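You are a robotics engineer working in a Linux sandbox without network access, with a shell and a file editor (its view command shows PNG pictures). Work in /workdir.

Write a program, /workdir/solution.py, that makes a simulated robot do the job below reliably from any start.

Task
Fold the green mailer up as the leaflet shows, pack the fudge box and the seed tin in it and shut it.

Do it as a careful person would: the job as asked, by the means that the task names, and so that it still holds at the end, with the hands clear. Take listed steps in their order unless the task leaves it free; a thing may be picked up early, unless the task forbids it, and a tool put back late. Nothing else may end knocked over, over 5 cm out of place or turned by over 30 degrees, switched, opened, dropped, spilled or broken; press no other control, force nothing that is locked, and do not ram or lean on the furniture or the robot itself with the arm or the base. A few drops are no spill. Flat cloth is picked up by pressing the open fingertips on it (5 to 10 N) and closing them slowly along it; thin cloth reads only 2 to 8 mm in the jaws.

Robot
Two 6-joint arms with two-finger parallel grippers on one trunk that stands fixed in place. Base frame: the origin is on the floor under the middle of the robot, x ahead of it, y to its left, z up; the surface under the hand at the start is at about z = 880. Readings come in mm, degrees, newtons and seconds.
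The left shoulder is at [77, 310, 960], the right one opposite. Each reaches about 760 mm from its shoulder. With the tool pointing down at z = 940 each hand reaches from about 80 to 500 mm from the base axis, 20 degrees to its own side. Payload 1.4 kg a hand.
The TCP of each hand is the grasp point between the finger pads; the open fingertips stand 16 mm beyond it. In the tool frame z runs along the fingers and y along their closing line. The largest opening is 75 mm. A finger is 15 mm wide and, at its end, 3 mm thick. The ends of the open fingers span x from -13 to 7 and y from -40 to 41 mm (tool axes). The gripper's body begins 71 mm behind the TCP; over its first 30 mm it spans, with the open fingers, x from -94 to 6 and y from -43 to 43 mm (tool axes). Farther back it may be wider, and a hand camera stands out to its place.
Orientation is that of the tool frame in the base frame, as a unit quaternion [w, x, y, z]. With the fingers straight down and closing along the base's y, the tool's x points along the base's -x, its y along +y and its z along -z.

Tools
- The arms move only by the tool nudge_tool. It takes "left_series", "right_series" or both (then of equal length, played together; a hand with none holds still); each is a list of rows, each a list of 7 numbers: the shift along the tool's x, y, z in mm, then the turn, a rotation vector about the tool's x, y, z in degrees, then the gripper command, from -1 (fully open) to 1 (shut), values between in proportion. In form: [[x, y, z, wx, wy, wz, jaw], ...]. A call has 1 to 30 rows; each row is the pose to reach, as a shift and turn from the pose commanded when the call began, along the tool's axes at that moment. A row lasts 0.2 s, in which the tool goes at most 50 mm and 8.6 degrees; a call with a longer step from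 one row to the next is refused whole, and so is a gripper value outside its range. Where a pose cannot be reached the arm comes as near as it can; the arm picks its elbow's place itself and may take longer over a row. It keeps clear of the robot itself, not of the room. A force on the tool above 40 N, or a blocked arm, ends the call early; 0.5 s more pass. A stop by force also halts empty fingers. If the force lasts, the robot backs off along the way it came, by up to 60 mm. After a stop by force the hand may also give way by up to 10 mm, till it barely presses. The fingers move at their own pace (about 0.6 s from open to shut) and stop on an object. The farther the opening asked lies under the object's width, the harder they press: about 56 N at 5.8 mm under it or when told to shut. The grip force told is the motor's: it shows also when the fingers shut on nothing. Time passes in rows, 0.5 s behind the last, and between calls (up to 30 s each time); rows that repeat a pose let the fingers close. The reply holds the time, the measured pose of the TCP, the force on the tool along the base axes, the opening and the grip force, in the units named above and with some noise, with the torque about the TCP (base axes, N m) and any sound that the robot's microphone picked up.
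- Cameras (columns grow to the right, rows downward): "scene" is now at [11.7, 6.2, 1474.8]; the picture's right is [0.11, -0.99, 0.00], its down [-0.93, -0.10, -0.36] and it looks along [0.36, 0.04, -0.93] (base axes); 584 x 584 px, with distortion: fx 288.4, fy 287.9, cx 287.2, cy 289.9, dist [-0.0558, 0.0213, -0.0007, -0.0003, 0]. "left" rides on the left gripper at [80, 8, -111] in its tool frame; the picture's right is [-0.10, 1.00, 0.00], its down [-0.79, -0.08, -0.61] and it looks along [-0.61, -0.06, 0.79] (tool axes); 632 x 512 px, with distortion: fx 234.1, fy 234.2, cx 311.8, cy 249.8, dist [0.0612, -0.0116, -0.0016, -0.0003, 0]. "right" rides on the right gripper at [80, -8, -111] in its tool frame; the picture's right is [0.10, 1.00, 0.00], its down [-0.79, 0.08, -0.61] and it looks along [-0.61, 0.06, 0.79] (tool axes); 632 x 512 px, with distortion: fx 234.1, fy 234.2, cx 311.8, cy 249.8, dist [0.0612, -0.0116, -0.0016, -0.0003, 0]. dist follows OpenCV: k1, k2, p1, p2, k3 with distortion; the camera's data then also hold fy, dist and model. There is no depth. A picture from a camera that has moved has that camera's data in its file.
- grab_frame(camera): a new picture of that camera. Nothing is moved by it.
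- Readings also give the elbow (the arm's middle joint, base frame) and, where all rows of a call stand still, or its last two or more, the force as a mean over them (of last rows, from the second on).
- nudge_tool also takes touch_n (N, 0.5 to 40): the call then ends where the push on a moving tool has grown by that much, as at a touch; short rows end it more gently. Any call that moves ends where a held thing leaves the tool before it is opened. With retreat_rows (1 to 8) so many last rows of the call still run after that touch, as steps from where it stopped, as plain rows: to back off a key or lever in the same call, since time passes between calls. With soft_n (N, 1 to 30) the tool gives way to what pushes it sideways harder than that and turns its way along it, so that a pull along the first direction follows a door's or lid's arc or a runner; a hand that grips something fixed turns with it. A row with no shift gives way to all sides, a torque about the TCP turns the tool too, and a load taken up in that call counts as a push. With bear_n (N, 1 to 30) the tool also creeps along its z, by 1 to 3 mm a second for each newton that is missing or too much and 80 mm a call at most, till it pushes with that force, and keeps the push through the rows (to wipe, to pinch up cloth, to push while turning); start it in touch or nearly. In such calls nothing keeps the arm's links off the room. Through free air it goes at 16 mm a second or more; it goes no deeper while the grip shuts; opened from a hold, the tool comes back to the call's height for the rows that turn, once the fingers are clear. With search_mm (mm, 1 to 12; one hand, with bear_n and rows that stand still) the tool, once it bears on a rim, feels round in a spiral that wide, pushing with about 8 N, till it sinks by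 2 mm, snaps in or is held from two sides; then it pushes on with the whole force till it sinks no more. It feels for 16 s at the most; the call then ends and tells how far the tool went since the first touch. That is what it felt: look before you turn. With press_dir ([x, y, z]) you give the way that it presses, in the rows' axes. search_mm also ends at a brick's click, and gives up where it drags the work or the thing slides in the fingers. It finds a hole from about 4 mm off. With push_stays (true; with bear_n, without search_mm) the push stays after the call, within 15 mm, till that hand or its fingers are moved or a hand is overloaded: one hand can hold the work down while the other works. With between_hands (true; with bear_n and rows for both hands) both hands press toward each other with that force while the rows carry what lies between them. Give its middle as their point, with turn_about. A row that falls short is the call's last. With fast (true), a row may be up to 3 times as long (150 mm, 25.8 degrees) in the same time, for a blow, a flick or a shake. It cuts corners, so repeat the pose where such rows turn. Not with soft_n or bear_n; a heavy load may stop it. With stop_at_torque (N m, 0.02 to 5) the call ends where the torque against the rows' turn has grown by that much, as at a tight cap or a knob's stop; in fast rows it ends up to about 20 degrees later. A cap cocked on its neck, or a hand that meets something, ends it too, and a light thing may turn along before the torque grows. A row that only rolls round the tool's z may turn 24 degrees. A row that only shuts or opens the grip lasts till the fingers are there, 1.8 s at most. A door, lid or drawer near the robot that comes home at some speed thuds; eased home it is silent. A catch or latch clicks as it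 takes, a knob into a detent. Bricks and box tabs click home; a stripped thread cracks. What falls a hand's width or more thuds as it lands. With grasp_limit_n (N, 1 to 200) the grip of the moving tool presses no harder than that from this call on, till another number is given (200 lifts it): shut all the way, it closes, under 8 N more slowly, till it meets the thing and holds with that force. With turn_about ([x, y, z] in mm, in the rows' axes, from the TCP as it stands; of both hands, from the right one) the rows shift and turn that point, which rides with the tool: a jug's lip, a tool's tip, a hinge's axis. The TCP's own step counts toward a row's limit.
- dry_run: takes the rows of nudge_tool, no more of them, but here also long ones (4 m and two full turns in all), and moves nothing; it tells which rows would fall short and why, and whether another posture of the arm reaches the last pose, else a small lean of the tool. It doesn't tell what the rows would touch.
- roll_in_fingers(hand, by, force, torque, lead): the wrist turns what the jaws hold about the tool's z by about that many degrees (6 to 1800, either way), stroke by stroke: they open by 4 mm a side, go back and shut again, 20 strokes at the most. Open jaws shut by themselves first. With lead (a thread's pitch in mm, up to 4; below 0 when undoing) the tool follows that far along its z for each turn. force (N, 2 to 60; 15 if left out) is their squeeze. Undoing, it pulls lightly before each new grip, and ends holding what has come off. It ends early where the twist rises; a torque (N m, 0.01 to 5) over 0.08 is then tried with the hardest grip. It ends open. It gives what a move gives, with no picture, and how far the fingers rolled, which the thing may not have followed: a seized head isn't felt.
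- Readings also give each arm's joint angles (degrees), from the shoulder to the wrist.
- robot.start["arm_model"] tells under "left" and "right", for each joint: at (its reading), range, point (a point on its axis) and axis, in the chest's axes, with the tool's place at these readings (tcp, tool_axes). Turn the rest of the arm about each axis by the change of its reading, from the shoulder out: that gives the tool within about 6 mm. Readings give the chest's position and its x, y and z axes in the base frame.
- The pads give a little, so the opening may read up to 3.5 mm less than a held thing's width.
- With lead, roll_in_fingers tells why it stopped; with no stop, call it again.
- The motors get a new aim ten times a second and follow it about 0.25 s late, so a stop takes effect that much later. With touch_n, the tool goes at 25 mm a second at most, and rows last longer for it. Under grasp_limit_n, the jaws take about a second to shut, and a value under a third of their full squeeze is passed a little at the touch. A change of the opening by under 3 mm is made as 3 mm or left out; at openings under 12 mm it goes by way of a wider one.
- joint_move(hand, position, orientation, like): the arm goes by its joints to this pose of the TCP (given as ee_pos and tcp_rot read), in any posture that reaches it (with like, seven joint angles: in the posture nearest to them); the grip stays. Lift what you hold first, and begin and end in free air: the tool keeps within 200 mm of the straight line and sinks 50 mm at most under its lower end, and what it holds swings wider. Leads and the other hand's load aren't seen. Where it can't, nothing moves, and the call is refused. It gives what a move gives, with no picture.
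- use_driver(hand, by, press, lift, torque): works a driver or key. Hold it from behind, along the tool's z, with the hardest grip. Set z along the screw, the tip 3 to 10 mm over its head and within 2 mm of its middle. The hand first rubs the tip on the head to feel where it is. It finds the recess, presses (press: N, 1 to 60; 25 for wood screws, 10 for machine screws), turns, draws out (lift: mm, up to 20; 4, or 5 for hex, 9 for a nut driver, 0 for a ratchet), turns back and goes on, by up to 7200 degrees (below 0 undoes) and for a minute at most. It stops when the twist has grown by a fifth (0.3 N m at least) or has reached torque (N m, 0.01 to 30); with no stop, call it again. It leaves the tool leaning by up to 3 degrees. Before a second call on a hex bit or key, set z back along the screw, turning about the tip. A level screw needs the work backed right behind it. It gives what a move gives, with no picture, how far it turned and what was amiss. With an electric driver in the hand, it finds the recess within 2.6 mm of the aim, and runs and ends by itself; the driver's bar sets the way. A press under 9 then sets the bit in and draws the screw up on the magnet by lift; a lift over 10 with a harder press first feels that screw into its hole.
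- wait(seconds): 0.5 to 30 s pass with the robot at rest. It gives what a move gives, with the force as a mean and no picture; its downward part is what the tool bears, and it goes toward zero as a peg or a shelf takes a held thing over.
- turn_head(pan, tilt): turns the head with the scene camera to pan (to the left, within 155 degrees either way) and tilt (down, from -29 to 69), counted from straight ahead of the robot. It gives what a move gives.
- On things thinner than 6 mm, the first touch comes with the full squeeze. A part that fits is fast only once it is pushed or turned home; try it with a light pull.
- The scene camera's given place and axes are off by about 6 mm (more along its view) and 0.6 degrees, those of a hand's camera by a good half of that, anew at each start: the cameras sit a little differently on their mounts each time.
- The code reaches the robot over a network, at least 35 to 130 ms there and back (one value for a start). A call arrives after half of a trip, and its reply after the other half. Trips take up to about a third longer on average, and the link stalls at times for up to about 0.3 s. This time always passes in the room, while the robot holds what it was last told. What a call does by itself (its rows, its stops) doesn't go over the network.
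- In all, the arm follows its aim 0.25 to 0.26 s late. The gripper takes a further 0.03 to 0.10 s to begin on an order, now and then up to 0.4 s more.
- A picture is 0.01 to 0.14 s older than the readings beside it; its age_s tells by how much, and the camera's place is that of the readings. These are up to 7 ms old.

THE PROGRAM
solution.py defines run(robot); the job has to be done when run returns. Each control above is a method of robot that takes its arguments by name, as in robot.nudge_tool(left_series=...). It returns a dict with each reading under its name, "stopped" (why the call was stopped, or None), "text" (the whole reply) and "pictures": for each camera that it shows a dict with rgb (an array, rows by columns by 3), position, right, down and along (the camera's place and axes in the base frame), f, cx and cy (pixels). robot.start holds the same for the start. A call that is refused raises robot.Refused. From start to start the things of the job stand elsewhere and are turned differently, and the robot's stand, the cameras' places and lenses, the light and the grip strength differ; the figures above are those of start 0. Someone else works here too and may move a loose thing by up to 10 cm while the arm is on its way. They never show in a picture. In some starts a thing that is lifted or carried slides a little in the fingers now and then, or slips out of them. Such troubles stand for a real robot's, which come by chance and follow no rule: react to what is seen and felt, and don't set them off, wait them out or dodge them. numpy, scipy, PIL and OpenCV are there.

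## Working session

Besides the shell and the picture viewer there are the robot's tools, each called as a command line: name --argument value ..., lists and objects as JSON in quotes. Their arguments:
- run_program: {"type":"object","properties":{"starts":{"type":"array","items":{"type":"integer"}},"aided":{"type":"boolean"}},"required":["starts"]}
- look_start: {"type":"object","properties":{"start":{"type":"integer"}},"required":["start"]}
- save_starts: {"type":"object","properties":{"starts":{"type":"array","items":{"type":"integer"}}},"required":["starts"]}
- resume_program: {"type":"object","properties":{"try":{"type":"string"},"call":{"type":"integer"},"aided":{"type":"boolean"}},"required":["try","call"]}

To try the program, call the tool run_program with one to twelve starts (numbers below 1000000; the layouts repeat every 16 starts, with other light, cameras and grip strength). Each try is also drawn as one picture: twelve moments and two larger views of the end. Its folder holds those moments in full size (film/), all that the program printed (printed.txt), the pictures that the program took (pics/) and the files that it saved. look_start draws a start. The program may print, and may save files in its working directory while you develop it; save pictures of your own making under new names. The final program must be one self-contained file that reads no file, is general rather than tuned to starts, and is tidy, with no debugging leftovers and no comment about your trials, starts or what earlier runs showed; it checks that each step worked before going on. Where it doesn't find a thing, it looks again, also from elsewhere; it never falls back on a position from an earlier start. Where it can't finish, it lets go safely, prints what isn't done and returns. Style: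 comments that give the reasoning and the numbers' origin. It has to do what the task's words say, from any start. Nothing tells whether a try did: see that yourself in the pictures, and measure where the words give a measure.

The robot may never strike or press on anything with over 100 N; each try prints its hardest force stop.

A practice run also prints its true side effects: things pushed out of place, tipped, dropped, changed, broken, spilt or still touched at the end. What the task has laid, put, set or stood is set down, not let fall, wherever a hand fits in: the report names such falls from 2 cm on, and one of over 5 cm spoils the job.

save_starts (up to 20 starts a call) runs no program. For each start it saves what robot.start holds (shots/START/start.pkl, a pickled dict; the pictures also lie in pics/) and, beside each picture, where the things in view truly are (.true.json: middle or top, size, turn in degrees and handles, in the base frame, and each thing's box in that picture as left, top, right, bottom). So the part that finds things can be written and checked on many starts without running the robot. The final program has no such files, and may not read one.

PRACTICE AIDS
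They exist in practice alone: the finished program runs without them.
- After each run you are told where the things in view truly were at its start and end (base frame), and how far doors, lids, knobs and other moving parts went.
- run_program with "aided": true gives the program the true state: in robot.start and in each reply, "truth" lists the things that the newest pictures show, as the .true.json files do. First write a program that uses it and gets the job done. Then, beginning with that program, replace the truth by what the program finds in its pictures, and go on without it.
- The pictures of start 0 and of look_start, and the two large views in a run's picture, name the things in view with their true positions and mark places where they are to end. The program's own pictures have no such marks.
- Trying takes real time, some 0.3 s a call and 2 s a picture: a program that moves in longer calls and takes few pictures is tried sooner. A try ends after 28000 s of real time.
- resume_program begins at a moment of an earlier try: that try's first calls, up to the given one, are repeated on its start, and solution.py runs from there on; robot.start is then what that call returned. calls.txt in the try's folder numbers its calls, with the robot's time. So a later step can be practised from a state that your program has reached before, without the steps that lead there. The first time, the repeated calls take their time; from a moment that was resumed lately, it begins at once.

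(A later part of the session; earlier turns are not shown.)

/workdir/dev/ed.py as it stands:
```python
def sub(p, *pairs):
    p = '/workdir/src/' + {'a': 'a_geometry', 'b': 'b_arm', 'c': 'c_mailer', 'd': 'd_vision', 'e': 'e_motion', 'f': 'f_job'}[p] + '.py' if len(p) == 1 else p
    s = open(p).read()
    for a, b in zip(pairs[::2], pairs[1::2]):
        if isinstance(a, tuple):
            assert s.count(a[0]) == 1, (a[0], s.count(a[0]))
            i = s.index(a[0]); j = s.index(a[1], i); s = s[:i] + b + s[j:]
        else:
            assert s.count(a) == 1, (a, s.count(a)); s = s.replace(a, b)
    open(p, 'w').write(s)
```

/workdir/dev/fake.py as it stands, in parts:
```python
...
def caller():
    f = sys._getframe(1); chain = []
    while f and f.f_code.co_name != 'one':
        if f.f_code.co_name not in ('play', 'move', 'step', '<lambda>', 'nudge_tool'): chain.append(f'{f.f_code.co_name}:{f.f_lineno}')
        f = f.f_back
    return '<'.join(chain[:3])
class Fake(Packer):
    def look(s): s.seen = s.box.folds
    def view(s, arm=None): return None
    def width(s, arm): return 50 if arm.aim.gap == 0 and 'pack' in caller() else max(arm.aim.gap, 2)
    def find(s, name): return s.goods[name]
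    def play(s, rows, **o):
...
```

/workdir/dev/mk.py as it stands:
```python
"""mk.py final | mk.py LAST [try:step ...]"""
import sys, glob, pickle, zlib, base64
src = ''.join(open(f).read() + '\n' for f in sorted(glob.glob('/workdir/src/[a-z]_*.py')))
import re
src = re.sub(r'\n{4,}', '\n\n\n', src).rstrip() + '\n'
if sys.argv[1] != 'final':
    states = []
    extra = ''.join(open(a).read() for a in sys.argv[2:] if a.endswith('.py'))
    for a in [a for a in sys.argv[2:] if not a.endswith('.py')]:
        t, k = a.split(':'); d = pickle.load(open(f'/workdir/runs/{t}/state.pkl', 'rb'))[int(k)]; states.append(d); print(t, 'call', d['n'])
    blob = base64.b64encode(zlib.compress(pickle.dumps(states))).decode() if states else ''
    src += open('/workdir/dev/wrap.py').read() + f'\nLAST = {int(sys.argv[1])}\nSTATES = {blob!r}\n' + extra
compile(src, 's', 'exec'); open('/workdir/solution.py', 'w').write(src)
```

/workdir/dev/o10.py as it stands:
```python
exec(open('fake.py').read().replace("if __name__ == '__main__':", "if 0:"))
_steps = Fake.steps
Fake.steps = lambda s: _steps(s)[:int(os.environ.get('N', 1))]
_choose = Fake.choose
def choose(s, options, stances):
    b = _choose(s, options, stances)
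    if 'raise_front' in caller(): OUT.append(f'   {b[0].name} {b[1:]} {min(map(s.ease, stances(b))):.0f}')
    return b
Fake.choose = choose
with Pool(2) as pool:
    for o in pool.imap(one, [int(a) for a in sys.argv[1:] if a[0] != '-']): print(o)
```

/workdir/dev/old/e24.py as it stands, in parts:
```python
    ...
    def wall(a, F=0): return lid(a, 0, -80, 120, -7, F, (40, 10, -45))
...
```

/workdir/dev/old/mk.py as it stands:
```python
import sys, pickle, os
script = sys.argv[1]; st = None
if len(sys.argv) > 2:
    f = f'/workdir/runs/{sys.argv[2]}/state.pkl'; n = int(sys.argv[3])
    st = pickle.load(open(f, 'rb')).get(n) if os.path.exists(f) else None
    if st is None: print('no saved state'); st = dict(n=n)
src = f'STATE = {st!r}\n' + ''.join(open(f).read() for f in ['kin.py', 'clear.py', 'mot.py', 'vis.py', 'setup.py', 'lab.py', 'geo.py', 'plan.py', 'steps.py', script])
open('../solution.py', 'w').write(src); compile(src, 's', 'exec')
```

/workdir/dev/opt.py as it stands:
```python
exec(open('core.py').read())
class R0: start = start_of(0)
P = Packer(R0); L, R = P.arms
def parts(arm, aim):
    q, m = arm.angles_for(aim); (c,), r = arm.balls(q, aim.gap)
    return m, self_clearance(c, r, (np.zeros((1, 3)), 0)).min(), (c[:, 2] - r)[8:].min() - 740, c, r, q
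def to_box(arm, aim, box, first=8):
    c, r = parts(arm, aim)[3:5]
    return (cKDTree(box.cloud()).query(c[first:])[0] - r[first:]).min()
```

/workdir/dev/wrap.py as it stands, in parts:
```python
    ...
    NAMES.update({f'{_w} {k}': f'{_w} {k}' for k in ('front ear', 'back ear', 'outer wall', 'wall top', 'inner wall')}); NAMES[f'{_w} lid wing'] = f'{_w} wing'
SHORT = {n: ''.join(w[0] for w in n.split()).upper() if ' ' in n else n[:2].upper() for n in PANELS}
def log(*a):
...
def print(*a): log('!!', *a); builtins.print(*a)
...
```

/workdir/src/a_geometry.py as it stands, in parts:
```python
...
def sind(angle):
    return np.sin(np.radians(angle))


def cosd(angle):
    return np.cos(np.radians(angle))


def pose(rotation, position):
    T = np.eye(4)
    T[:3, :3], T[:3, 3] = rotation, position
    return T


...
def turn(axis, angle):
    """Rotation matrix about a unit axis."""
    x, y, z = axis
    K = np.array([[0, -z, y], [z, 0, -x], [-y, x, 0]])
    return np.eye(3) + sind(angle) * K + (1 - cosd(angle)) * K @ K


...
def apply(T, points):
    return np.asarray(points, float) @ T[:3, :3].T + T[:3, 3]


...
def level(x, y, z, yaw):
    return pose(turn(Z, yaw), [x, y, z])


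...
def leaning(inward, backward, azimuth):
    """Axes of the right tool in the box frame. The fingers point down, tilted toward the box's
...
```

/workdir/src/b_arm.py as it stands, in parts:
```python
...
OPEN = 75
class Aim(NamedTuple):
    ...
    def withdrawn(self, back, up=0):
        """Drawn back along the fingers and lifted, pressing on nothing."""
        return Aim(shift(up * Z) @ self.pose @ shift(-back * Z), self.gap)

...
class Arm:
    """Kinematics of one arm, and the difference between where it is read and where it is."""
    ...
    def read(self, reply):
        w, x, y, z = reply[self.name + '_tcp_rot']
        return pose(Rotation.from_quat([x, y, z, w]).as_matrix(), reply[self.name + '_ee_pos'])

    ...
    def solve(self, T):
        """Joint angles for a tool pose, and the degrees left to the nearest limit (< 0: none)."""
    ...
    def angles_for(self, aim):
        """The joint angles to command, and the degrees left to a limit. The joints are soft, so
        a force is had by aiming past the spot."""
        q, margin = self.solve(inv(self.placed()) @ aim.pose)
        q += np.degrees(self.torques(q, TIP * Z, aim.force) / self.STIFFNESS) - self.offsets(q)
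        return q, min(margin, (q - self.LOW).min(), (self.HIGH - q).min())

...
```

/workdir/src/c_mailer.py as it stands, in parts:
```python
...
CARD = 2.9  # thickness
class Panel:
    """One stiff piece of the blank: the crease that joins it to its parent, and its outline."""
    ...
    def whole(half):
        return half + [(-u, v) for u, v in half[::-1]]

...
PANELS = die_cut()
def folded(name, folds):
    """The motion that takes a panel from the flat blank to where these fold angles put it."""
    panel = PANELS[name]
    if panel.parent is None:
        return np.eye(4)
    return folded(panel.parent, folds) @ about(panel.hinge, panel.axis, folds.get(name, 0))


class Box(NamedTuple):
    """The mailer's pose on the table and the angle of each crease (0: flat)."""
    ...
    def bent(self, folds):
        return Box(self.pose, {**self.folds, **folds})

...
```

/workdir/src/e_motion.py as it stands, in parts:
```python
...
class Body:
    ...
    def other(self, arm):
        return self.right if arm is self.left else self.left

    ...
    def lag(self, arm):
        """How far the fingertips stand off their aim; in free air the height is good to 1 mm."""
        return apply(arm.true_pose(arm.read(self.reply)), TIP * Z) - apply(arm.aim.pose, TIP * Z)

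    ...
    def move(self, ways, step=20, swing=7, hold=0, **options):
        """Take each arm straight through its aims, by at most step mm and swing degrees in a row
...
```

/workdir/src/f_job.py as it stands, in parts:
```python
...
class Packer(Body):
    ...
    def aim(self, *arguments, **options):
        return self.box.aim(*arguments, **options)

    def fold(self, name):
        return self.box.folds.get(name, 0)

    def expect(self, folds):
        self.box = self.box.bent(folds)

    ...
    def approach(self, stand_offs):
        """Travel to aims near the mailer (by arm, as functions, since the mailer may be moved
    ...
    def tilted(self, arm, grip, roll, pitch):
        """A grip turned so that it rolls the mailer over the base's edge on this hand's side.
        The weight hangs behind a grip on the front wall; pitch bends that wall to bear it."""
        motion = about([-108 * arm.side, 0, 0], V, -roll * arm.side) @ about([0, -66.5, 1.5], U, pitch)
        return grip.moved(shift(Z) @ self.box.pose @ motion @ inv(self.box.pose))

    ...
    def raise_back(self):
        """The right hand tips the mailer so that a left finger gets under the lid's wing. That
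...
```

```bash
cd /workdir; dev/lg | head -32
```

```text
/workdir/runs/055_start0
== 0 raise the front wall from call 28 t=35
[29 38] travel:820<approach l[0 86 52] d[0 0 0] F[-1 0 3] w0.0 M[352 92 741]-76
[30 41] travel:820<approach r[41 -103 53] d[-1 1 0] F[-1 1 2] w75.0
   look 33 approach moved[ 0.2  0.4 -0.1] err[0.4 0.3 0.5] 7s
[34 43] raise_front:1071 l[-6 81 1] d[6 5 5] F[-3 -2 26] w0.0 M[352 92 742]-76
[35 44] raise_front:1074 r[41 -101 11] d[-1 1 0] F[0 0 1] w75.0
[36 45] raise_front:1074 r[41 -101 8] d[-1 1 0] F[0 -1 1] w75.0
[37 46] raise_front:1074 r[40 -102 6] d[0 2 -2] F[3 -1 8] w75.0
[38 47] raise_front:1074 r[40 -103 5] d[0 2 -4] F[8 -2 17] w75.0
[39 50] raise_front:1081 l[-6 78 1] d[6 8 6] F[-5 2 26] w0.0 r[42 -89 6] d[-2 -5 -6] F[7 -12 14] w75.0
[40 53] raise_front:1083 r[42 -50 125] d[-2 -6 -3] F[2 -9 2] w75.0 M[364 95 779]-75/34 LOW=3 BA=34 FR=6 ROW=3
[41 56] raise_front:1085 r[40 -101 17] d[0 1 -1] F[2 0 3] w75.0 M[353 92 749]-75/6 LOW=2 BA=6 FR=1
[42 57] raise_front:1088 r[40 -86 12] d[0 -8 -4] F[-2 -8 4] w75.0 M[353 92 747]-75/5 BA=5 ROW=1
[43 59] raise_front:1090 l[1 55 8] d[-1 8 4] F[0 1 20] w45.9
[44 60] raise_front:1091 l[0 31 3] d[0 31 7] F[0 -1 20] w46.4 M[355 92 741]-75 BA=8 FR=14
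[45 63] raise_front:1092 r[44 -48 58] d[-4 -11 -2] F[2 -7 0] w75.0 M[357 92 741]-74 FR=66
[46 70] raise_front:1093 l[-1 49 4] d[1 14 5] F[0 0 20] w46.2 r[36 -15 31] d[4 7 -3] F[1 -6 11] w22.4 LFE=-13 RFE=-13 FR=141
[47 71] raise_front:1093 l[-1 49 4] d[1 13 5] F[0 0 21] w46.2 r[36 -15 31] d[4 7 -3] F[1 -6 10] w22.3
[48 73] raise_front:1095 r[40 -49 99] d[0 1 1] F[-1 1 -2] w75.0 LFE=-0 RFE=-0 FR=81
[49 74] raise_front:1097 l[-2 63 58] d[2 0 2] F[1 1 -4] w46.4 M[356 96 751]-74/8
[50 78] travel:820<watch l[-195 10 168] d[1 0 1] F[1 -4 0] w75.0
[51 80] travel:820<watch r[201 -20 172] d[0 -1 3] F[-1 2 -1] w75.0
   look 54 step moved[-3.4 10.1  1.9] err[0.1 5.6 0.4] FR=90/81 BA=-5/9 LI=5/-0 6s
== 1 end from call 54 t=80
```

```bash
cd /workdir/dev; cat > o11.py <<'EOF'
exec(open('opt.py').read())
from multiprocessing import Pool
import sys
LAY = {0:(352,92,-76),1:(369,151,-92),2:(428,110,-31),3:(331,84,-59),4:(484,166,-62),5:(310,138,-79),6:(430,118,-112),7:(334,149,-77),8:(329,183,-98),10:(365,118,-105),11:(336,166,-106),12:(440,82,-68),13:(466,216,-88),14:(367,2,-93),15:(346,95,-83)}
def one_finger(arm, point, side, gap, posture, pitch, force):
    lean, azimuth, yaw = posture
    jaws = turn(Z, yaw) @ turn(U, pitch)
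    corner = (7 if azimuth else 13) * sind(lean)
    return P.aim(arm, point + side * gap / 2 * jaws[:, 1] + corner * Z, jaws @ leaning(lean, 0, azimuth), gap, force)
def on_arc(how, angle, force=10, off=0, drop=0, hinge=-66.5):
    radius = np.interp(angle, [40, 80], [131 + hinge, 53])
    point = np.array([how[1], hinge - radius * cosd(angle) - off, radius * sind(angle) - drop])
    toward = np.array([0, sind(max(angle, 90)), cosd(max(angle, 90))])
    return one_finger(how[0], point, 1, np.interp(angle, [70, 110], [OPEN, 22]), how[2], 6 + (hinge > 0) * angle * how[3], force * np.interp(angle, [35, 55], [1, 0.7]) * toward)
def hold(arm, u, posture, pitch, gap=46, against=0):
    side = 1 if pitch > 0 else -1
    return one_finger(arm, np.array([u, 86 - gap * (side > 0), CARD - 1.5]), side, gap, posture, pitch, (0, -against, -22))
def one(st):
    P.box = Box(level(*LAY[st][:2], 740, LAY[st][2]), {}); F = {}; H = {}
    for arm in (L, R):
        for u, lean, az, yaw, k in product((40, 80), (15, 28, 40), (0, 180), (-25, 0, 25), (0, 0.5)):
            how = arm, u, (lean, az, yaw), k
            ps = [parts(arm, on_arc(how, *a)) for a in ((0, 0, 9, -45), (0, 0, 7, 5), (15, 10, 0, 0, 66.5), (32, 10, 0, 0, 66.5), (60,), (100,), (130,), (155,))]
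            w = np.min([p[:3] for p in ps], 0) - [5, 0, 0]
            if w.min() > -5: F[arm.name[0], u, lean, az, yaw, k] = (w, ps)
        for u, lean, az, yaw in product((0, -40), (20, 32, 45), (0, 180), (-30, 0, 30)):
            aims = [hold(arm, u, (lean, az, yaw), *a) for a in ((8,), (-12,), (-5, 0))]; ps = [parts(arm, a) for a in aims + [aims[0].withdrawn(0, 45), aims[2].withdrawn(0, 45)]]
            w = np.min([p[:3] for p in ps], 0) - [5, 0, 0]
            if w.min() > -3: H[arm.name[0], u, lean, az, yaw] = (w, ps)
    res = {}
    def room(ps, p):
        c = np.vstack([p[3] for p in ps]); r = np.concatenate([p[4] for p in ps])
        return (np.linalg.norm(c[:, None] - p[3], axis=2) - r[:, None] - p[4]).min() - 38
    for f, (wf, ps) in F.items():
        for h, (wh, p) in H.items():
            if h[0] == f[0] or h[1] + f[1] > 45: continue
            res[f, h] = min(room(ps[4:], p[0]), room(ps[:4], p[2]), wf.min(), wh.min())
    return res, {f: int(w.min()) for f, (w, _) in F.items()}, {f: int(w.min()) for f, (w, _) in H.items()}
if __name__ == '__main__':
    with Pool(2) as pool: r = dict(zip(LAY, pool.map(one, LAY)))
    pickle.dump(r, open('o11.pkl', 'wb'))
    for st, (res, F, H) in r.items():
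        print(st, len(F), max(F.values(), default=-9), len(H), max(H.values(), default=-9), [(k[0], k[1][2:], int(res[k])) for k in sorted(res, key=lambda k: -min(res[k], 10) + abs(k[0][4]) / 20 + abs(k[1][4]) / 30)[:2]])
    hs = {k[1][2:] for res, _, _ in r.values() for k in res}; H = []
    for _ in range(4):
        sc = lambda H: [min(10, max([-9] + [v for (f, h), v in res.items() if h[2:] in H])) for res, _, _ in r.values()]
        H.append(max(hs, key=lambda h: sum(sc(H + [h])))); print(H, np.array(sc(H)).round().astype(int))
EOF
export OMP_NUM_THREADS=1 OPENBLAS_NUM_THREADS=1; python3 o11.py
```

```text
0 64 27 29 52 [(('r', 80, 40, 180, 0, 0), (45, 180, 0), 9), (('r', 80, 40, 180, 0, 0.5), (45, 180, 0), 9)]
1 85 32 30 46 [(('r', 80, 40, 180, 0, 0), (45, 180, 0), 2), (('r', 80, 40, 180, 0, 0.5), (45, 180, 0), 2)]
2 32 47 18 54 [(('r', 40, 28, 180, -25, 0), (45, 180, 0), 4), (('r', 40, 28, 180, -25, 0.5), (45, 180, 0), 4)]
3 56 35 26 56 [(('r', 40, 28, 0, 0, 0), (45, 180, 0), 15), (('r', 40, 28, 0, 0, 0.5), (45, 180, 0), 15)]
4 54 46 15 40 [(('r', 40, 40, 180, -25, 0), (45, 180, 0), 6), (('r', 40, 40, 180, -25, 0.5), (45, 180, 0), 6)]
5 4 7 31 45 [(('r', 80, 40, 0, 25, 0), (45, 180, 30), -3), (('r', 80, 40, 0, 25, 0.5), (45, 180, 30), -3)]
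6 88 57 20 38 [(('l', 40, 40, 0, -25, 0), (32, 180, -30), 5), (('l', 40, 40, 0, -25, 0.5), (32, 180, -30), 5)]
7 30 13 29 47 [(('r', 80, 40, 180, 0, 0), (45, 180, 30), 7), (('r', 80, 40, 180, 0, 0.5), (45, 180, 30), 7)]
8 18 11 30 41 [(('l', 40, 40, 0, 0, 0), (45, 180, -30), 2), (('l', 40, 40, 0, 0, 0.5), (45, 180, -30), 2)]
10 80 33 33 44 [(('l', 40, 40, 0, -25, 0), (32, 180, 0), 11), (('l', 40, 40, 0, -25, 0.5), (32, 180, 0), 10)]
11 45 25 33 44 [(('l', 40, 28, 0, 0, 0), (45, 180, -30), 4), (('l', 40, 28, 0, 0, 0.5), (45, 180, -30), 4)]
12 102 54 22 42 [(('r', 40, 28, 0, 0, 0), (45, 180, 0), 7), (('r', 40, 28, 0, 0, 0.5), (45, 180, 0), 7)]
13 85 36 16 40 [(('r', 40, 40, 180, -25, 0), (45, 180, 0), 6), (('r', 40, 40, 180, -25, 0.5), (45, 180, 0), 6)]
14 88 26 37 42 [(('l', 40, 40, 180, 0, 0), (45, 180, 0), 7), (('l', 40, 40, 180, 0, 0.5), (45, 180, 0), 7)]
15 46 13 32 51 [(('r', 80, 40, 180, 0, 0), (45, 180, 0), 6), (('r', 80, 40, 180, 0, 0.5), (45, 180, 0), 6)]
[(45, 180, 0)] [10  3  5 10  7 -9  0  7  1  4  3  8  6  8  6]
[(45, 180, 0), (32, 180, 0)] [10  3  5 10  7 -9  5  7  1 10  3  8  6  8  6]
[(45, 180, 0), (32, 180, 0), (45, 180, 30)] [10  3  5 10  7 -3  5  8  1 10  3  8  6  8  6]
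[(45, 180, 0), (32, 180, 0), (45, 180, 30), (45, 180, -30)] [10  3  5 10  7 -3  5  8  3 10  4  8  6  8  6]
```

```bash
cd /workdir/dev; python3 - <<'EOF'
s=open('o11.py').read()
s=s.replace("6 + (hinge > 0) * angle * how[3]","np.interp(angle, [60, 150], [6, 25]) + (hinge > 0) * angle * how[3]").replace("(0, 0.5)):","(0.3,)):").replace("room(ps[4:], p[0])","min(room(ps[4:5], p[0]), room(ps[5:], p[3]))").replace("((8,), (-12,), (-5, 0))","((8,), (-12,), (-5, 0), (2,))")
open('o11.py','w').write(s)
EOF
export OMP_NUM_THREADS=1 OPENBLAS_NUM_THREADS=1; python3 o11.py
```

```text
0 32 27 29 52 [(('r', 80, 40, 180, 0, 0.3), (45, 180, 0), 9), (('r', 40, 40, 180, 0, 0.3), (45, 180, 30), 11)]
1 42 32 30 46 [(('r', 80, 40, 180, 0, 0.3), (45, 180, 0), 2), (('r', 40, 40, 180, 0, 0.3), (45, 180, 0), 2)]
2 26 45 18 54 [(('r', 40, 15, 0, -25, 0.3), (32, 180, 0), 13), (('r', 40, 15, 0, -25, 0.3), (45, 180, 0), 12)]
3 28 35 26 55 [(('r', 40, 28, 0, 0, 0.3), (45, 180, 0), 15), (('r', 40, 28, 180, 0, 0.3), (45, 180, 0), 12)]
4 41 46 15 40 [(('r', 40, 28, 0, 0, 0.3), (45, 180, 0), 6), (('r', 40, 40, 0, 0, 0.3), (45, 180, 0), 6)]
5 2 7 31 45 [(('r', 80, 40, 0, 25, 0.3), (45, 180, 30), -3), (('r', 40, 40, 0, 25, 0.3), (45, 180, 30), -3)]
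6 45 55 20 38 [(('l', 40, 28, 0, -25, 0.3), (32, 180, -30), 14), (('l', 40, 40, 0, -25, 0.3), (32, 180, -30), 10)]
7 15 13 29 47 [(('r', 80, 40, 180, 0, 0.3), (45, 180, 30), 7), (('r', 80, 40, 180, 0, 0.3), (45, 180, 0), 6)]
8 9 11 30 41 [(('l', 40, 40, 0, 0, 0.3), (45, 180, -30), 2), (('l', 40, 40, 0, 0, 0.3), (45, 180, 0), 1)]
10 39 33 33 44 [(('l', 40, 40, 0, -25, 0.3), (32, 180, 0), 11), (('l', 40, 40, 0, -25, 0.3), (32, 180, -30), 11)]
11 23 25 33 44 [(('l', 80, 40, 180, -25, 0.3), (32, 180, -30), 5), (('l', 40, 15, 0, 0, 0.3), (45, 180, -30), 4)]
12 53 54 22 42 [(('r', 40, 15, 0, 0, 0.3), (45, 180, 0), 7), (('r', 40, 28, 0, 0, 0.3), (45, 180, 0), 7)]
13 49 40 16 40 [(('r', 40, 40, 180, -25, 0.3), (45, 180, -30), 7), (('r', 40, 40, 180, -25, 0.3), (32, 0, 0), 6)]
14 44 26 37 42 [(('l', 40, 40, 180, 0, 0.3), (45, 180, 0), 7), (('r', 80, 40, 180, 0, 0.3), (45, 180, 0), 6)]
15 23 13 32 51 [(('r', 80, 40, 180, 0, 0.3), (45, 180, 0), 6), (('r', 80, 40, 180, 0, 0.3), (45, 180, 30), 6)]
[(45, 180, 0)] [10  3 10 10  7 -9  0  7  1  4  3  8  6  8  6]
[(45, 180, 0), (32, 180, -30)] [10  3 10 10  7 -9 10  7  1 10  6  8  6  8  6]
[(45, 180, 0), (32, 180, -30), (45, 180, 30)] [10  3 10 10  7 -3 10  8  1 10  6  8  6  8  6]
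[(45, 180, 0), (32, 180, -30), (45, 180, 30), (45, 180, -30)] [10  3 10 10  7 -3 10  8  3 10  6  8  8  8  6]
```

```bash
cd /workdir/dev; cat > o12.py <<'EOF'
exec(open('o11.py').read().split("if __name__")[0])
def show(st, f, h):
    P.box = Box(level(*LAY[st][:2], 740, LAY[st][2]), {}); arm, other = (L, R) if f[0] == 'l' else (R, L); how = arm, f[1], f[2:5], 0.3; out = []
    for a, b in (((0, 0, 7, 5), (-5, 0)), ((15, 10, 0, 0, 66.5), (-5, 0)), ((32, 10, 0, 0, 66.5), (-5, 0)), ((60,), (8,)), ((100,), (2,)), ((130,), (2,)), ((155,), (2,))):
        p, q = parts(arm, on_arc(how, *a)), parts(other, hold(other, 40 - f[1], h, *b))
        d = np.linalg.norm(p[3][:, None] - q[3], axis=2) - p[4][:, None] - q[4] - 38
        out.append(f'{a[0]}: j{p[0]:.0f} p{p[1]:.0f} t{p[2]:.0f} | j{q[0]:.0f} t{q[2]:.0f} | {d.min():.0f} {np.array(np.unravel_index(d.argmin(), d.shape))}')
    print(st, f, h, *out, sep='\n   ')
show(1, ('r', 40, 40, 180, 0), (45, 180, 0)); show(5, ('r', 80, 40, 0, 25), (45, 180, 30)); show(8, ('l', 40, 40, 0, 0), (45, 180, -30))
EOF
python3 o12.py
```

```text
1
   ('r', 40, 40, 180, 0)
   (45, 180, 0)
   0: j56 p22 t31 | j35 t13 | 78 [3 8]
   15: j58 p48 t101 | j35 t13 | 38 [0 8]
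   32: j63 p67 t158 | j35 t13 | 38 [0 8]
   60: j65 p73 t94 | j37 t17 | 2 [0 8]
   100: j62 p81 t96 | j37 t16 | 9 [0 8]
   130: j61 p72 t78 | j37 t16 | 23 [2 8]
   155: j60 p54 t54 | j37 t16 | 24 [8 8]
5
   ('r', 80, 40, 0, 25)
   (45, 180, 30)
   0: j18 p7 t12 | j21 t14 | 81 [7 8]
   15: j17 p46 t73 | j21 t14 | 42 [6 8]
   32: j20 p60 t128 | j21 t14 | 34 [4 8]
   60: j21 p67 t70 | j25 t19 | -3 [4 8]
   100: j25 p74 t67 | j26 t17 | 12 [4 8]
   130: j27 p67 t48 | j26 t17 | 27 [6 9]
   155: j29 p62 t24 | j26 t17 | 36 [6 9]
8
   ('l', 40, 40, 0, 0)
   (45, 180, -30)
   0: j30 p7 t12 | j61 t3 | 83 [ 0 16]
   15: j30 p29 t69 | j61 t3 | 46 [ 0 10]
   32: j34 p40 t125 | j61 t3 | 52 [ 0 10]
   60: j37 p52 t68 | j65 t9 | 12 [ 0 10]
   100: j36 p68 t65 | j65 t7 | 21 [ 0 10]
   130: j35 p58 t47 | j65 t7 | 28 [ 0 10]
   155: j35 p51 t26 | j65 t7 | 37 [ 0 10]
```

```bash
cd /workdir/dev; sed -i 's/np.interp(angle, \[70, 110\], \[OPEN, 22\])/np.interp(angle, [33, 68], [OPEN, 22])/; s/((0, 0, 9, -45), (0, 0, 7, 5), (15, 10, 0, 0, 66.5), (32, 10, 0, 0, 66.5), (60,)/((0, 0, 9, -45), (0, 0, 7, 5), (15, 10, 0, 0, 66.5), (32, 10, 0, 0, 66.5), (36,)/; s/(100,), (130,)/(68,), (110,)/' o11.py; export OMP_NUM_THREADS=1 OPENBLAS_NUM_THREADS=1; python3 o11.py
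```

```text
0 32 27 29 52 [(('r', 40, 40, 180, 0, 0.3), (45, 180, 0), 10), (('r', 80, 40, 180, 0, 0.3), (45, 180, 0), 11)]
1 42 32 30 46 [(('r', 40, 40, 180, 0, 0.3), (45, 180, 0), 8), (('r', 80, 40, 180, 0, 0.3), (45, 180, 0), 8)]
2 27 45 18 54 [(('r', 40, 15, 0, 0, 0.3), (45, 180, 0), 12), (('r', 40, 15, 0, 0, 0.3), (32, 180, 30), 10)]
3 28 35 26 55 [(('r', 40, 28, 0, 0, 0.3), (45, 180, 0), 15), (('r', 40, 28, 180, 0, 0.3), (45, 180, 0), 13)]
4 46 46 15 40 [(('r', 40, 15, 0, 0, 0.3), (45, 180, 0), 6), (('r', 40, 28, 0, 0, 0.3), (45, 180, 0), 6)]
5 2 7 31 45 [(('r', 80, 40, 0, 25, 0.3), (45, 180, 30), 7), (('r', 40, 40, 0, 25, 0.3), (45, 180, 30), 0)]
6 45 56 20 38 [(('l', 40, 28, 0, -25, 0.3), (32, 180, -30), 14), (('l', 40, 40, 0, -25, 0.3), (32, 180, -30), 10)]
7 15 13 29 47 [(('r', 80, 40, 180, 0, 0.3), (45, 180, 0), 7), (('r', 80, 40, 0, 25, 0.3), (45, 180, 30), 10)]
8 9 11 30 41 [(('l', 40, 40, 0, 0, 0.3), (32, 180, 0), 3), (('l', 40, 40, 0, 0, 0.3), (45, 180, -30), 2)]
10 39 33 33 44 [(('l', 40, 40, 0, -25, 0.3), (32, 180, 0), 11), (('l', 40, 40, 0, -25, 0.3), (32, 180, -30), 11)]
11 23 25 33 44 [(('l', 40, 40, 0, 0, 0.3), (32, 180, 0), 8), (('l', 40, 28, 0, 0, 0.3), (32, 180, 0), 6)]
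12 53 54 22 42 [(('r', 40, 15, 0, 0, 0.3), (45, 180, 0), 7), (('r', 40, 28, 0, 0, 0.3), (45, 180, 0), 7)]
13 52 40 16 40 [(('r', 40, 40, 180, 0, 0.3), (45, 180, 0), 5), (('r', 40, 40, 180, -25, 0.3), (45, 180, -30), 7)]
14 44 26 37 42 [(('l', 40, 40, 180, 0, 0.3), (45, 180, 0), 8), (('r', 40, 40, 180, 0, 0.3), (45, 180, 0), 7)]
15 23 13 32 51 [(('r', 80, 40, 0, 25, 0.3), (45, 180, 30), 9), (('r', 40, 40, 0, 25, 0.3), (45, 180, 30), 9)]
[(45, 180, 0)] [10  9 10 10  7 -3  0  8  1  4  3  8  6  8  6]
[(45, 180, 0), (32, 180, -30)] [10  9 10 10  7 -3 10  8  1 10  6  8  6  8  6]
[(45, 180, 0), (32, 180, -30), (45, 180, 30)] [10  9 10 10  7  7 10 10  1 10  6  8  6  8 10]
[(45, 180, 0), (32, 180, -30), (45, 180, 30), (32, 180, 0)] [10  9 10 10  7  7 10 10  3 10  8  8  6  8 10]
```

```bash
cd /workdir/dev; python3 - <<'EOF'
from ed import sub
sub('f', ('    def raise_front(self):', '    def raise_back(self):'), '''    def on_one_finger(self, arm, point, side, gap, posture, pitch, force):
        """The aim that stands the near (side 1) or far (-1) finger on a point."""
        lean, azimuth, yaw = posture
        jaws = turn(Z, yaw) @ turn(U, pitch)
        corner = (7 if azimuth else 13) * sind(lean)  # a leaning finger stands on its corner
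        return self.aim(arm, point + side * gap / 2 * jaws[:, 1] + corner * Z,
                        jaws @ leaning(lean, 0, azimuth), gap, force)

    def raise_front(self):
        """No finger gets under flat card, but a pad pressed against the cut edge lifts it by
        friction. That is too weak for the front crease, 65 mm away, and enough for the back one,
        198 mm away. So the other hand holds the back wall down while all before it is lifted. The
        bend that stays keeps the edge in the air, and the finger takes it again, lower down. Now
        the holding hand steps over onto the base, and the front wall can be pushed over."""
        def on_arc(how, angle, force=10, off=0, drop=0, hinge=-66.5):
            arm, u, posture, _ = how
            # From 40 degrees on, the edge slides up the pad and the tip gets behind the wall.
            radius = np.interp(angle, [40, 80], [131 + hinge, 53])
            point = np.array([u, hinge - radius * cosd(angle) - off, radius * sind(angle) - drop])
            toward = np.array([0, sind(max(angle, 90)), cosd(max(angle, 90))])
            pitch = np.interp(angle, [0, 33, 150], [6, 14, 25])
            return self.on_one_finger(arm, point, 1, np.interp(angle, [33, 68], [OPEN, 22]),
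                                      posture, pitch, force * toward)

        def hold(how, pitch, gap=46, against=0):
            # Nearly in line with the push, or that would spin the blank round the holding finger.
            arm, u, _, posture = how
            point = np.array([40 - u, 86 - gap * (pitch > 0), CARD - 1.5])
            return self.on_one_finger(self.other(arm), point, np.sign(pitch), gap, posture, pitch,
                                      (0, -against, -22))

        def stances(how):
            pairs = [((36,), 8), ((68, 7), 3), ((155,), 3), ((0, 0, 7, 5), -12),
                     ((32, 10, 0, 0, 66.5), -5, 0)]
            return [{how[0]: on_arc(how, *at), self.other(how[0]): hold(how, *held)}
                    for at, *held in pairs]

        how = self.choose(
            [(arm, u, (lean, azimuth, yaw), posture) for yaw, lean, u, azimuth, arm, posture
             in product((0, 25, -25), (28, 40), (40, 80), (180, 0), self.arms[::-1],
                        [(40, 180, 0), (32, 180, -30), (45, 180, 30), (32, 0, 0)])], stances)
        arm, holder, start = how[0], self.other(how[0]), self.fold('front')
        flat = start < 4
        stand = (-5, 0) if flat else (8, 46)
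        self.approach({holder: lambda: hold(how, *stand).withdrawn(0, 45),
                       arm: lambda: on_arc(how, start, 0, off=9, drop=-45)})
        self.expect({'base': 8, 'back': 8, 'front': 85})
        self.move({holder: [hold(how, *stand).withdrawn(0, 3), hold(how, *stand)]})
        # The card is 3 mm thick, so the finger must come along the table, which it feels for.
        for drop in range(-2, 11, 3):
            self.move({arm: [on_arc(how, start, 0, off=7, drop=drop)]}, hold=1)
            if self.lag(arm)[2] > 2:
                break
        drop -= self.lag(arm)[2]
        if flat:
            self.move({arm: [on_arc(how, 0, drop=drop + depth) for depth in (1, 1, 5)],
                       holder: [hold(how, *stand, 4)]}, step=12, hold=1)
            self.move({arm: [on_arc(how, angle, drop=drop, hinge=66.5) for angle in range(2, 33, 3)]},
                      hold=6)
            self.move({arm: [on_arc(how, *at, hinge=66.5) for at in ((22, 7), (12, 3), (10, 0, 9))]
                       + [on_arc(how, 3, 0, 8, drop)]})
            self.move({arm: [on_arc(how, 3, drop=drop)]}, step=12)
            self.move({holder: [hold(how, -12, gap, 2) for gap in (0, 15, 30, 46)]}, hold=1)
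            self.move({holder: [hold(how, 8, against=2)]}, swing=5)
        self.move({arm: [on_arc(how, angle, np.interp(angle, [35, 55], [10, 7]), drop=drop)
                         for angle in np.arange(start + 3, 42, 5)]})
        self.move({arm: [on_arc(how, angle, np.interp(angle, [110, 155], [7, 11]))
                         for angle in np.linspace(max(start, 40), 155, 15)[1:]],
                   holder: [hold(how, 3)]}, step=14, hold=20)
        self.move({arm: [on_arc(how, angle, 0) for angle in (140, 120, 100, 85, 70)]
                   + [on_arc(how, 70, 0, drop=-40)]}, step=25)
        self.move({holder: [hold(how, 3).withdrawn(0, 50)]})

''',
'''            return box.aim(arm, (option[0], -68, 30), leaning(option[1], 3, option[2]))

        boxes = [self.box] if site is None else [self.box, Box(site, {})]
''', '''            point = apply(folded('base', box.folds), (option[0], -68, 30))
            return box.aim(arm, point, leaning(option[1], 3, option[2]))

        boxes = [self.box] if site is None else [self.box, Box(site, {})]
''',
'''        if site is not None:
            self.box = Box(site, self.box.folds)
''', '''        self.expect({'base': 0})
        if site is not None:
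            self.box = Box(site, self.box.folds)
''',
"self.tilted(right, grip, 9, 10)", "self.tilted(right, grip, 5, 6)")
sub('c', '''        'base': Panel(None, (0, 0), U, whole([(108.4, -66.5), (108.4, 66.5)])),''',
'''        # While the back wall is bent but little, the lid outweighs the base and tips it up.
        'base': Panel(None, (0, 66.5), -U, whole([(108.4, -66.5), (108.4, 66.5)])),''',
'''    panel = PANELS[name]
    if panel.parent is None:
        return np.eye(4)
''', '''    if name is None:
        return np.eye(4)
    panel = PANELS[name]
''')
sub('d', '''    bends = {name: 8 if name in expected else 2.5 for name in PANELS if name != 'base'}
''', '''    bends = {name: 8 if name in expected else 2.5 for name in PANELS}
    if box.folds.get('base', 0) < 3:
        box = box.bent({'base': 0})
        del bends['base']
''')
EOF
sed -i "s/SHORT = {n: ''.join/SHORT = {n: 'TILT' if n == 'base' else ''.join/" wrap.py
export OMP_NUM_THREADS=1 OPENBLAS_NUM_THREADS=1; N=2 python3 o10.py $(seq 0 15); python3 mk.py 3 048_start0:0 048_start5:0
```

```text
#### 0 t=96 cpu=2
   right (40, (28, 180, 0), (45, 180, 30)) 12
   site [355. 130.] -90
#### 1 t=98 cpu=3
   left (40, (28, 0, 0), (40, 180, 0)) 9
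   raise_front:253 {'ljoint': 1}
   site [355. 130.] -90
#### 2 t=12 cpu=1
   right (40, (28, 180, -25), (45, 180, 30)) 13
   FAILED Trouble('the right hand cannot reach') ['raise_front:251', 'move:134', 'command_for:129']
#### 3 t=97 cpu=2
   right (40, (28, 180, 0), (45, 180, 30)) 15
   site [325. 130.] -90
#### 4 t=16 cpu=1
   right (40, (40, 0, 0), (40, 180, 0)) 12
   FAILED Trouble('the right hand cannot reach') ['raise_front:253', 'move:134', 'command_for:129']
#### 5 t=98 cpu=3
   right (80, (40, 0, 25), (45, 180, 30)) 7
   raise_front:255 {'rplate': 0}
   site [355. 130.] -90
#### 6 t=94 cpu=2
   left (40, (28, 0, 0), (40, 180, 0)) 14
   site [355. 130.] -90
#### 7 t=99 cpu=2
   right (80, (40, 180, 0), (45, 180, 30)) 11
   site [355. 180.] -90
#### 8 t=18 cpu=1
   left (40, (40, 0, 0), (40, 180, 0)) 7
   raise_front:251 {'lplate': -1}
   FAILED Trouble('the left hand cannot reach') ['raise_front:253', 'move:134', 'command_for:129']
#### 9 t=2 cpu=1
   FAILED Trouble('it is out of reach') ['raise_front:233', 'choose:6', 'choose:100']
#### 10 t=96 cpu=3
   left (40, (28, 0, 0), (40, 180, 0)) 18
   site [355. 150.] -90
#### 11 t=95 cpu=2
   left (40, (28, 0, 0), (40, 180, 0)) 16
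   raise_front:253 {'ljoint': 1}
   site [355. 130.] -90
#### 12 t=98 cpu=2
   right (80, (28, 0, 0), (40, 180, 0)) 11
   site [355. 130.] -90
#### 13 t=98 cpu=2
   right (80, (40, 180, -25), (40, 180, 0)) 10
   raise_front:258 {'ljoint': 0}
   site [355. 150.] -90
#### 14 t=100 cpu=3
   left (40, (28, 180, 0), (45, 180, 30)) 7
   raise_front:258 {'rjoint': -1}
   site [355. 130.] -90
#### 15 t=98 cpu=2
   right (80, (40, 180, 0), (45, 180, 30)) 10
   site [355. 130.] -90
048_start0 call 28
048_start5 call 28
```

```bash
cd /workdir/dev; python3 - <<'EOF'
from ed import sub
sub('f', '''            pairs = [((36,), 8), ((68, 7), 3), ((155,), 3), ((0, 0, 7, 5), -12),
                     ((32, 10, 0, 0, 66.5), -5, 0)]
''', '''            pairs = [((36,), 8), ((68, 7), 3), ((155,), 3), ((0, 0, 9, 5), -12, 0, 4),
                     ((0, 10, 0, 5), -12), ((32, 10, 0, 0, 66.5), -5, 0)]
''', "pitch = np.interp(angle, [0, 33, 150], [6, 14, 25])", "pitch = np.interp(angle, [10, 35, 150], [6, 12, 25])")
EOF
export OMP_NUM_THREADS=1 OPENBLAS_NUM_THREADS=1; N=1 python3 o10.py $(seq 0 15) | tr '\n' ' ' | sed 's/####/\n/g'
```

```text
 0 t=53 cpu=2    right (80, (40, 180, -25), (40, 180, 0)) 16 
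 1 t=52 cpu=2    right (40, (40, 180, 0), (32, 0, 0)) -1 
 2 t=12 cpu=1    right (40, (28, 0, -25), (40, 180, 0)) 25    FAILED Trouble('the right hand cannot reach') ['raise_front:251', 'move:134', 'command_for:129'] 
 3 t=52 cpu=1    right (40, (28, 180, 0), (45, 180, 30)) 12 
 4 t=16 cpu=1    right (40, (40, 0, 0), (40, 180, 0)) 12    FAILED Trouble('the right hand cannot reach') ['raise_front:253', 'move:134', 'command_for:129'] 
 5 t=52 cpu=2    right (80, (40, 0, 25), (45, 180, 30)) 5    raise_front:255 {'rplate': 0} 
 6 t=50 cpu=1    left (40, (28, 0, 0), (40, 180, 0)) 12    raise_front:253 {'ljoint': 0} 
 7 t=54 cpu=1    right (40, (40, 0, 25), (45, 180, 30)) 7 
 8 t=18 cpu=1    left (40, (40, 0, 0), (40, 180, 0)) 5    raise_front:251 {'lplate': -1}    FAILED Trouble('the left hand cannot reach') ['raise_front:253', 'move:134', 'command_for:129'] 
 9 t=2 cpu=1    FAILED Trouble('it is out of reach') ['raise_front:233', 'choose:6', 'choose:100'] 
 10 t=52 cpu=1    left (40, (28, 0, 0), (40, 180, 0)) 15 
 11 t=50 cpu=1    left (40, (28, 0, 0), (40, 180, 0)) 14    raise_front:253 {'ljoint': -1} 
 12 t=50 cpu=1    right (80, (28, 0, 0), (40, 180, 0)) 11 
 13 t=53 cpu=2    right (80, (40, 180, -25), (32, 180, -30)) 0    raise_front:262 {'arms': -4}    raise_front:265 {'arms': -6} 
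 14 t=54 cpu=2    left (80, (40, 0, 0), (40, 180, 0)) 4 
 15 t=54 cpu=2    right (40, (40, 180, 0), (45, 180, 30)) 5    raise_front:255 {'rplate': 0} 
```

```bash
cd /workdir/dev; sed -n '251p;253p;255p' ../src/f_job.py; cat > o12.py <<'EOF'
exec(open('fake.py').read().replace("if __name__ == '__main__':", "if 0:"))
_c = Arm.command_for
def cf(s, aim):
    q, m = s.angles_for(aim)
    if m < -1: print(caller(), s.name, q, m, s.solve(aim.pose), aim.pose[:3, 3], aim.force)
    return _c(s, aim)
Arm.command_for = cf
_steps = Fake.steps
Fake.steps = lambda s: _steps(s)[:1]
for st in (2, 4, 8): one(st)
EOF
python3 o12.py
```

```text
            self.move({arm: [on_arc(how, 0, drop=drop + depth) for depth in (1, 1, 5)],
            self.move({arm: [on_arc(how, angle, drop=drop, hinge=66.5) for angle in range(2, 33, 3)]},
            self.move({arm: [on_arc(how, *at, hinge=66.5) for at in ((22, 7), (12, 3), (10, 0, 9))]
cf:5<raise_front:251 right [23.9 49.3 39.4 86.  57.2 80.5] -2.9461139697627345 (array([23.8, 48.3, 41.4, 89.8, 61.4, 78.4]), np.float64(-1.7974494596900286)) [428.7  -9.1 997.4] [5.2 8.6 0. ]
cf:5<raise_front:253 right [30.  63.9 13.4 87.1 50.9 95.6] -4.445812541934998 (array([30.5, 60.1, 21.1, 88.3, 50.4, 93.2]), np.float64(-0.3232285404036048)) [ 433.6   82.3 1017.3] [8.8 4.7 0. ]
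cf:5<raise_front:253 left [-23.7  -6.5 116.6  85.   49.3  52.5] -1.243995345743187 (array([-23.9,  -7.2, 117.9,  88.8,  53.9,  49.4]), np.float64(-0.8218621089681051)) [ 245.5  245.5 1023.4] [ 9.9 -1.4  0. ]
```

```bash
cd /workdir/dev; python3 - <<'EOF'
from ed import sub
sub('fake.py', "    def view(s, arm=None): return None\n", "    def view(s, arm=None): return None\n    def lag(s, arm): s.nl = getattr(s, 'nl', 0) + 1; return Z * 2.5 * (s.nl >= 3)\n")
sub('f', '''((0, 0, 9, 5), -12, 0, 4),
                     ((0, 10, 0, 5), -12), ((32, 10, 0, 0, 66.5), -5, 0)]
''', '''((0, 0, 9, 5), -12),
                     ((32, 10, 0, 0, 66.5), -5, 0)]
''', "pitch = np.interp(angle, [10, 35, 150], [6, 12, 25])", "pitch = np.interp(angle, [50, 150], [6, 25])")
EOF
export OMP_NUM_THREADS=1 OPENBLAS_NUM_THREADS=1; N=1 python3 o10.py $(seq 0 15) | tr '\n' ' ' | sed 's/####/\n/g'; python3 mk.py 3 048_start0:0 048_start5:0
```

```text
 0 t=44 cpu=1    right (40, (28, 180, 0), (45, 180, 30)) 12 
 1 t=46 cpu=2    left (40, (28, 0, 0), (40, 180, 0)) 9 
 2 t=45 cpu=1    right (40, (28, 180, -25), (45, 180, 30)) 13 
 3 t=46 cpu=1    right (40, (28, 180, 0), (45, 180, 30)) 13 
 4 t=44 cpu=1    right (40, (40, 180, -25), (40, 180, 0)) 15 
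 5 t=46 cpu=2    right (80, (40, 0, 25), (45, 180, 30)) 5 
 6 t=44 cpu=1    left (40, (28, 0, 0), (40, 180, 0)) 14 
 7 t=45 cpu=1    right (80, (40, 0, 25), (45, 180, 30)) 10 
 8 t=45 cpu=2    left (80, (40, 0, 0), (40, 180, 0)) 6 
 9 t=2 cpu=1    FAILED Trouble('it is out of reach') ['raise_front:233', 'choose:6', 'choose:100'] 
 10 t=45 cpu=1    left (40, (28, 0, 0), (40, 180, 0)) 18 
 11 t=44 cpu=1    left (40, (28, 0, 0), (40, 180, 0)) 14 
 12 t=44 cpu=1    right (40, (28, 0, 0), (40, 180, 0)) 11 
 13 t=47 cpu=1    right (80, (40, 180, -25), (40, 180, 0)) 10    raise_front:258 {'ljoint': 0} 
 14 t=46 cpu=1    left (40, (28, 180, 0), (45, 180, 30)) 7    raise_front:258 {'rjoint': -1} 
 15 t=46 cpu=1    right (80, (40, 180, 0), (45, 180, 30)) 10 048_start0 call 28
048_start5 call 28
```

```bash
cd /workdir/dev; python3 - <<'EOF'
from ed import sub
sub('f', "((0, 0, 9, 5), -12),", "((0, 0, 9, 5), -12, 0, 2),")
EOF
python3 mk.py 3 048_start0:0 048_start5:0
```

```text
048_start0 call 28
048_start5 call 28
```

resume_program --try "048_start5" --call 28 --aided true

```text
start 5: the program ran to its end; ended at 162 s after 74 calls; force stops 0; side effects: none; picture: runs/056_start5/film.png
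truly, at the start (base frame, mm): green mailer middle [310.0, 138.0, 741.0], turned -79.0 degrees; fudge box middle [300.0, -295.0, 759.0], turned 153.0 degrees; green mailer inside top [314.0, 138.0, 743.0], turned -79.0 degrees; seed tin middle [350.0, -209.0, 758.0], turned 146.0 degrees; coffee bean beaker middle [390.0, -650.0, 920.0], turned 90.0 degrees; sponge middle [535.0, -555.0, 896.0]; green mailer back wall middle [407.0, 157.0, 741.0], turned to -0.0 degrees (shut 90.0, open 0.0); green mailer right outer wall middle [338.0, -1.0, 741.0], turned to 0.0 degrees (shut 90.0, open 0.0); green mailer front wall middle [213.0, 118.0, 741.0], turned to 0.0 degrees (shut 90.0, open 0.0); green mailer right back ear middle [433.0, 25.0, 741.0], turned to 0.0 degrees (shut 90.0, open 0.0); green mailer right wall top middle [345.0, -36.0, 741.0], turned to 0.0 degrees (shut 90.0, open 0.0); green mailer right front ear middle [241.0, -14.0, 741.0], turned to -0.0 degrees (shut 90.0, open 0.0); green mailer left outer wall middle [282.0, 276.0, 741.0], turned to 0.0 degrees (shut 90.0, open 0.0); green mailer right inner wall middle [352.0, -70.0, 741.0], turned to 0.0 degrees (shut 90.0, open 0.0); green mailer left back ear middle [379.0, 289.0, 741.0], turned to 0.0 degrees (shut 90.0, open 0.0); green mailer lid middle [503.0, 177.0, 741.0], turned to 0.0 degrees (shut 90.0, open 0.0)
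truly, at the end (base frame, mm): green mailer middle [310.0, 137.0, 742.0], turned -79.0 degrees; fudge box middle [300.0, -295.0, 759.0], turned 153.0 degrees; green mailer inside top [314.0, 137.0, 743.0], turned -79.0 degrees; seed tin middle [350.0, -209.0, 758.0], turned 146.0 degrees; green mailer right inner wall middle [352.0, -71.0, 742.0], turned to -0.0 degrees (shut 90.0, open 0.0); green mailer right wall top middle [345.0, -37.0, 742.0], turned to -0.0 degrees (shut 90.0, open 0.0); green mailer right outer wall middle [338.0, -2.0, 742.0], turned to 0.0 degrees (shut 90.0, open 0.0); green mailer left wall top middle [275.0, 310.0, 742.0], turned to -0.0 degrees (shut 90.0, open 0.0); green mailer left outer wall middle [282.0, 275.0, 742.0], turned to 0.0 degrees (shut 90.0, open 0.0); green mailer right front ear middle [241.0, -15.0, 742.0], turned to 0.0 degrees (shut 90.0, open 0.0); green mailer left inner wall middle [268.0, 345.0, 742.0], turned to -0.0 degrees (shut 90.0, open 0.0); green mailer left front ear middle [188.0, 250.0, 742.0], turned to 0.0 degrees (shut 90.0, open 0.0); green mailer right back ear middle [433.0, 24.0, 742.0], turned to 0.0 degrees (shut 90.0, open 0.0); gift board middle [325.0, -252.0, 744.0], turned 150.0 degrees; green mailer left back ear middle [379.0, 288.0, 742.0], turned to 0.0 degrees (shut 90.0, open 0.0); green mailer front wall middle [213.0, 117.0, 742.0], turned to -0.0 degrees (shut 90.0, open 0.0)
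truly, parts that move: green mailer back wall turns from 90 (shut) to 0 (open) degrees: -0 at the start, -0 to -0 on the way, -0 at the end; green mailer right outer wall turns from 90 (shut) to 0 (open) degrees: 0 at the start, 0 to 0 on the way, 0 at the end; green mailer front wall turns from 90 (shut) to 0 (open) degrees: 0 at the start, 0 to 0 on the way, -0 at the end; green mailer right back ear turns from 90 (shut) to 0 (open) degrees: 0 at the start, 0 to 0 on the way, 0 at the end; green mailer right wall top turns from 90 (shut) to 0 (open) degrees: 0 at the start, 0 to 0 on the way, -0 at the end; green mailer right front ear turns from 90 (shut) to 0 (open) degrees: -0 at the start, -0 to -0 on the way, 0 at the end; green mailer left outer wall turns from 90 (shut) to 0 (open) degrees: 0 at the start, 0 to 0 on the way, 0 at the end; green mailer right inner wall turns from 90 (shut) to 0 (open) degrees: 0 at the start, 0 to 0 on the way, -0 at the end
```

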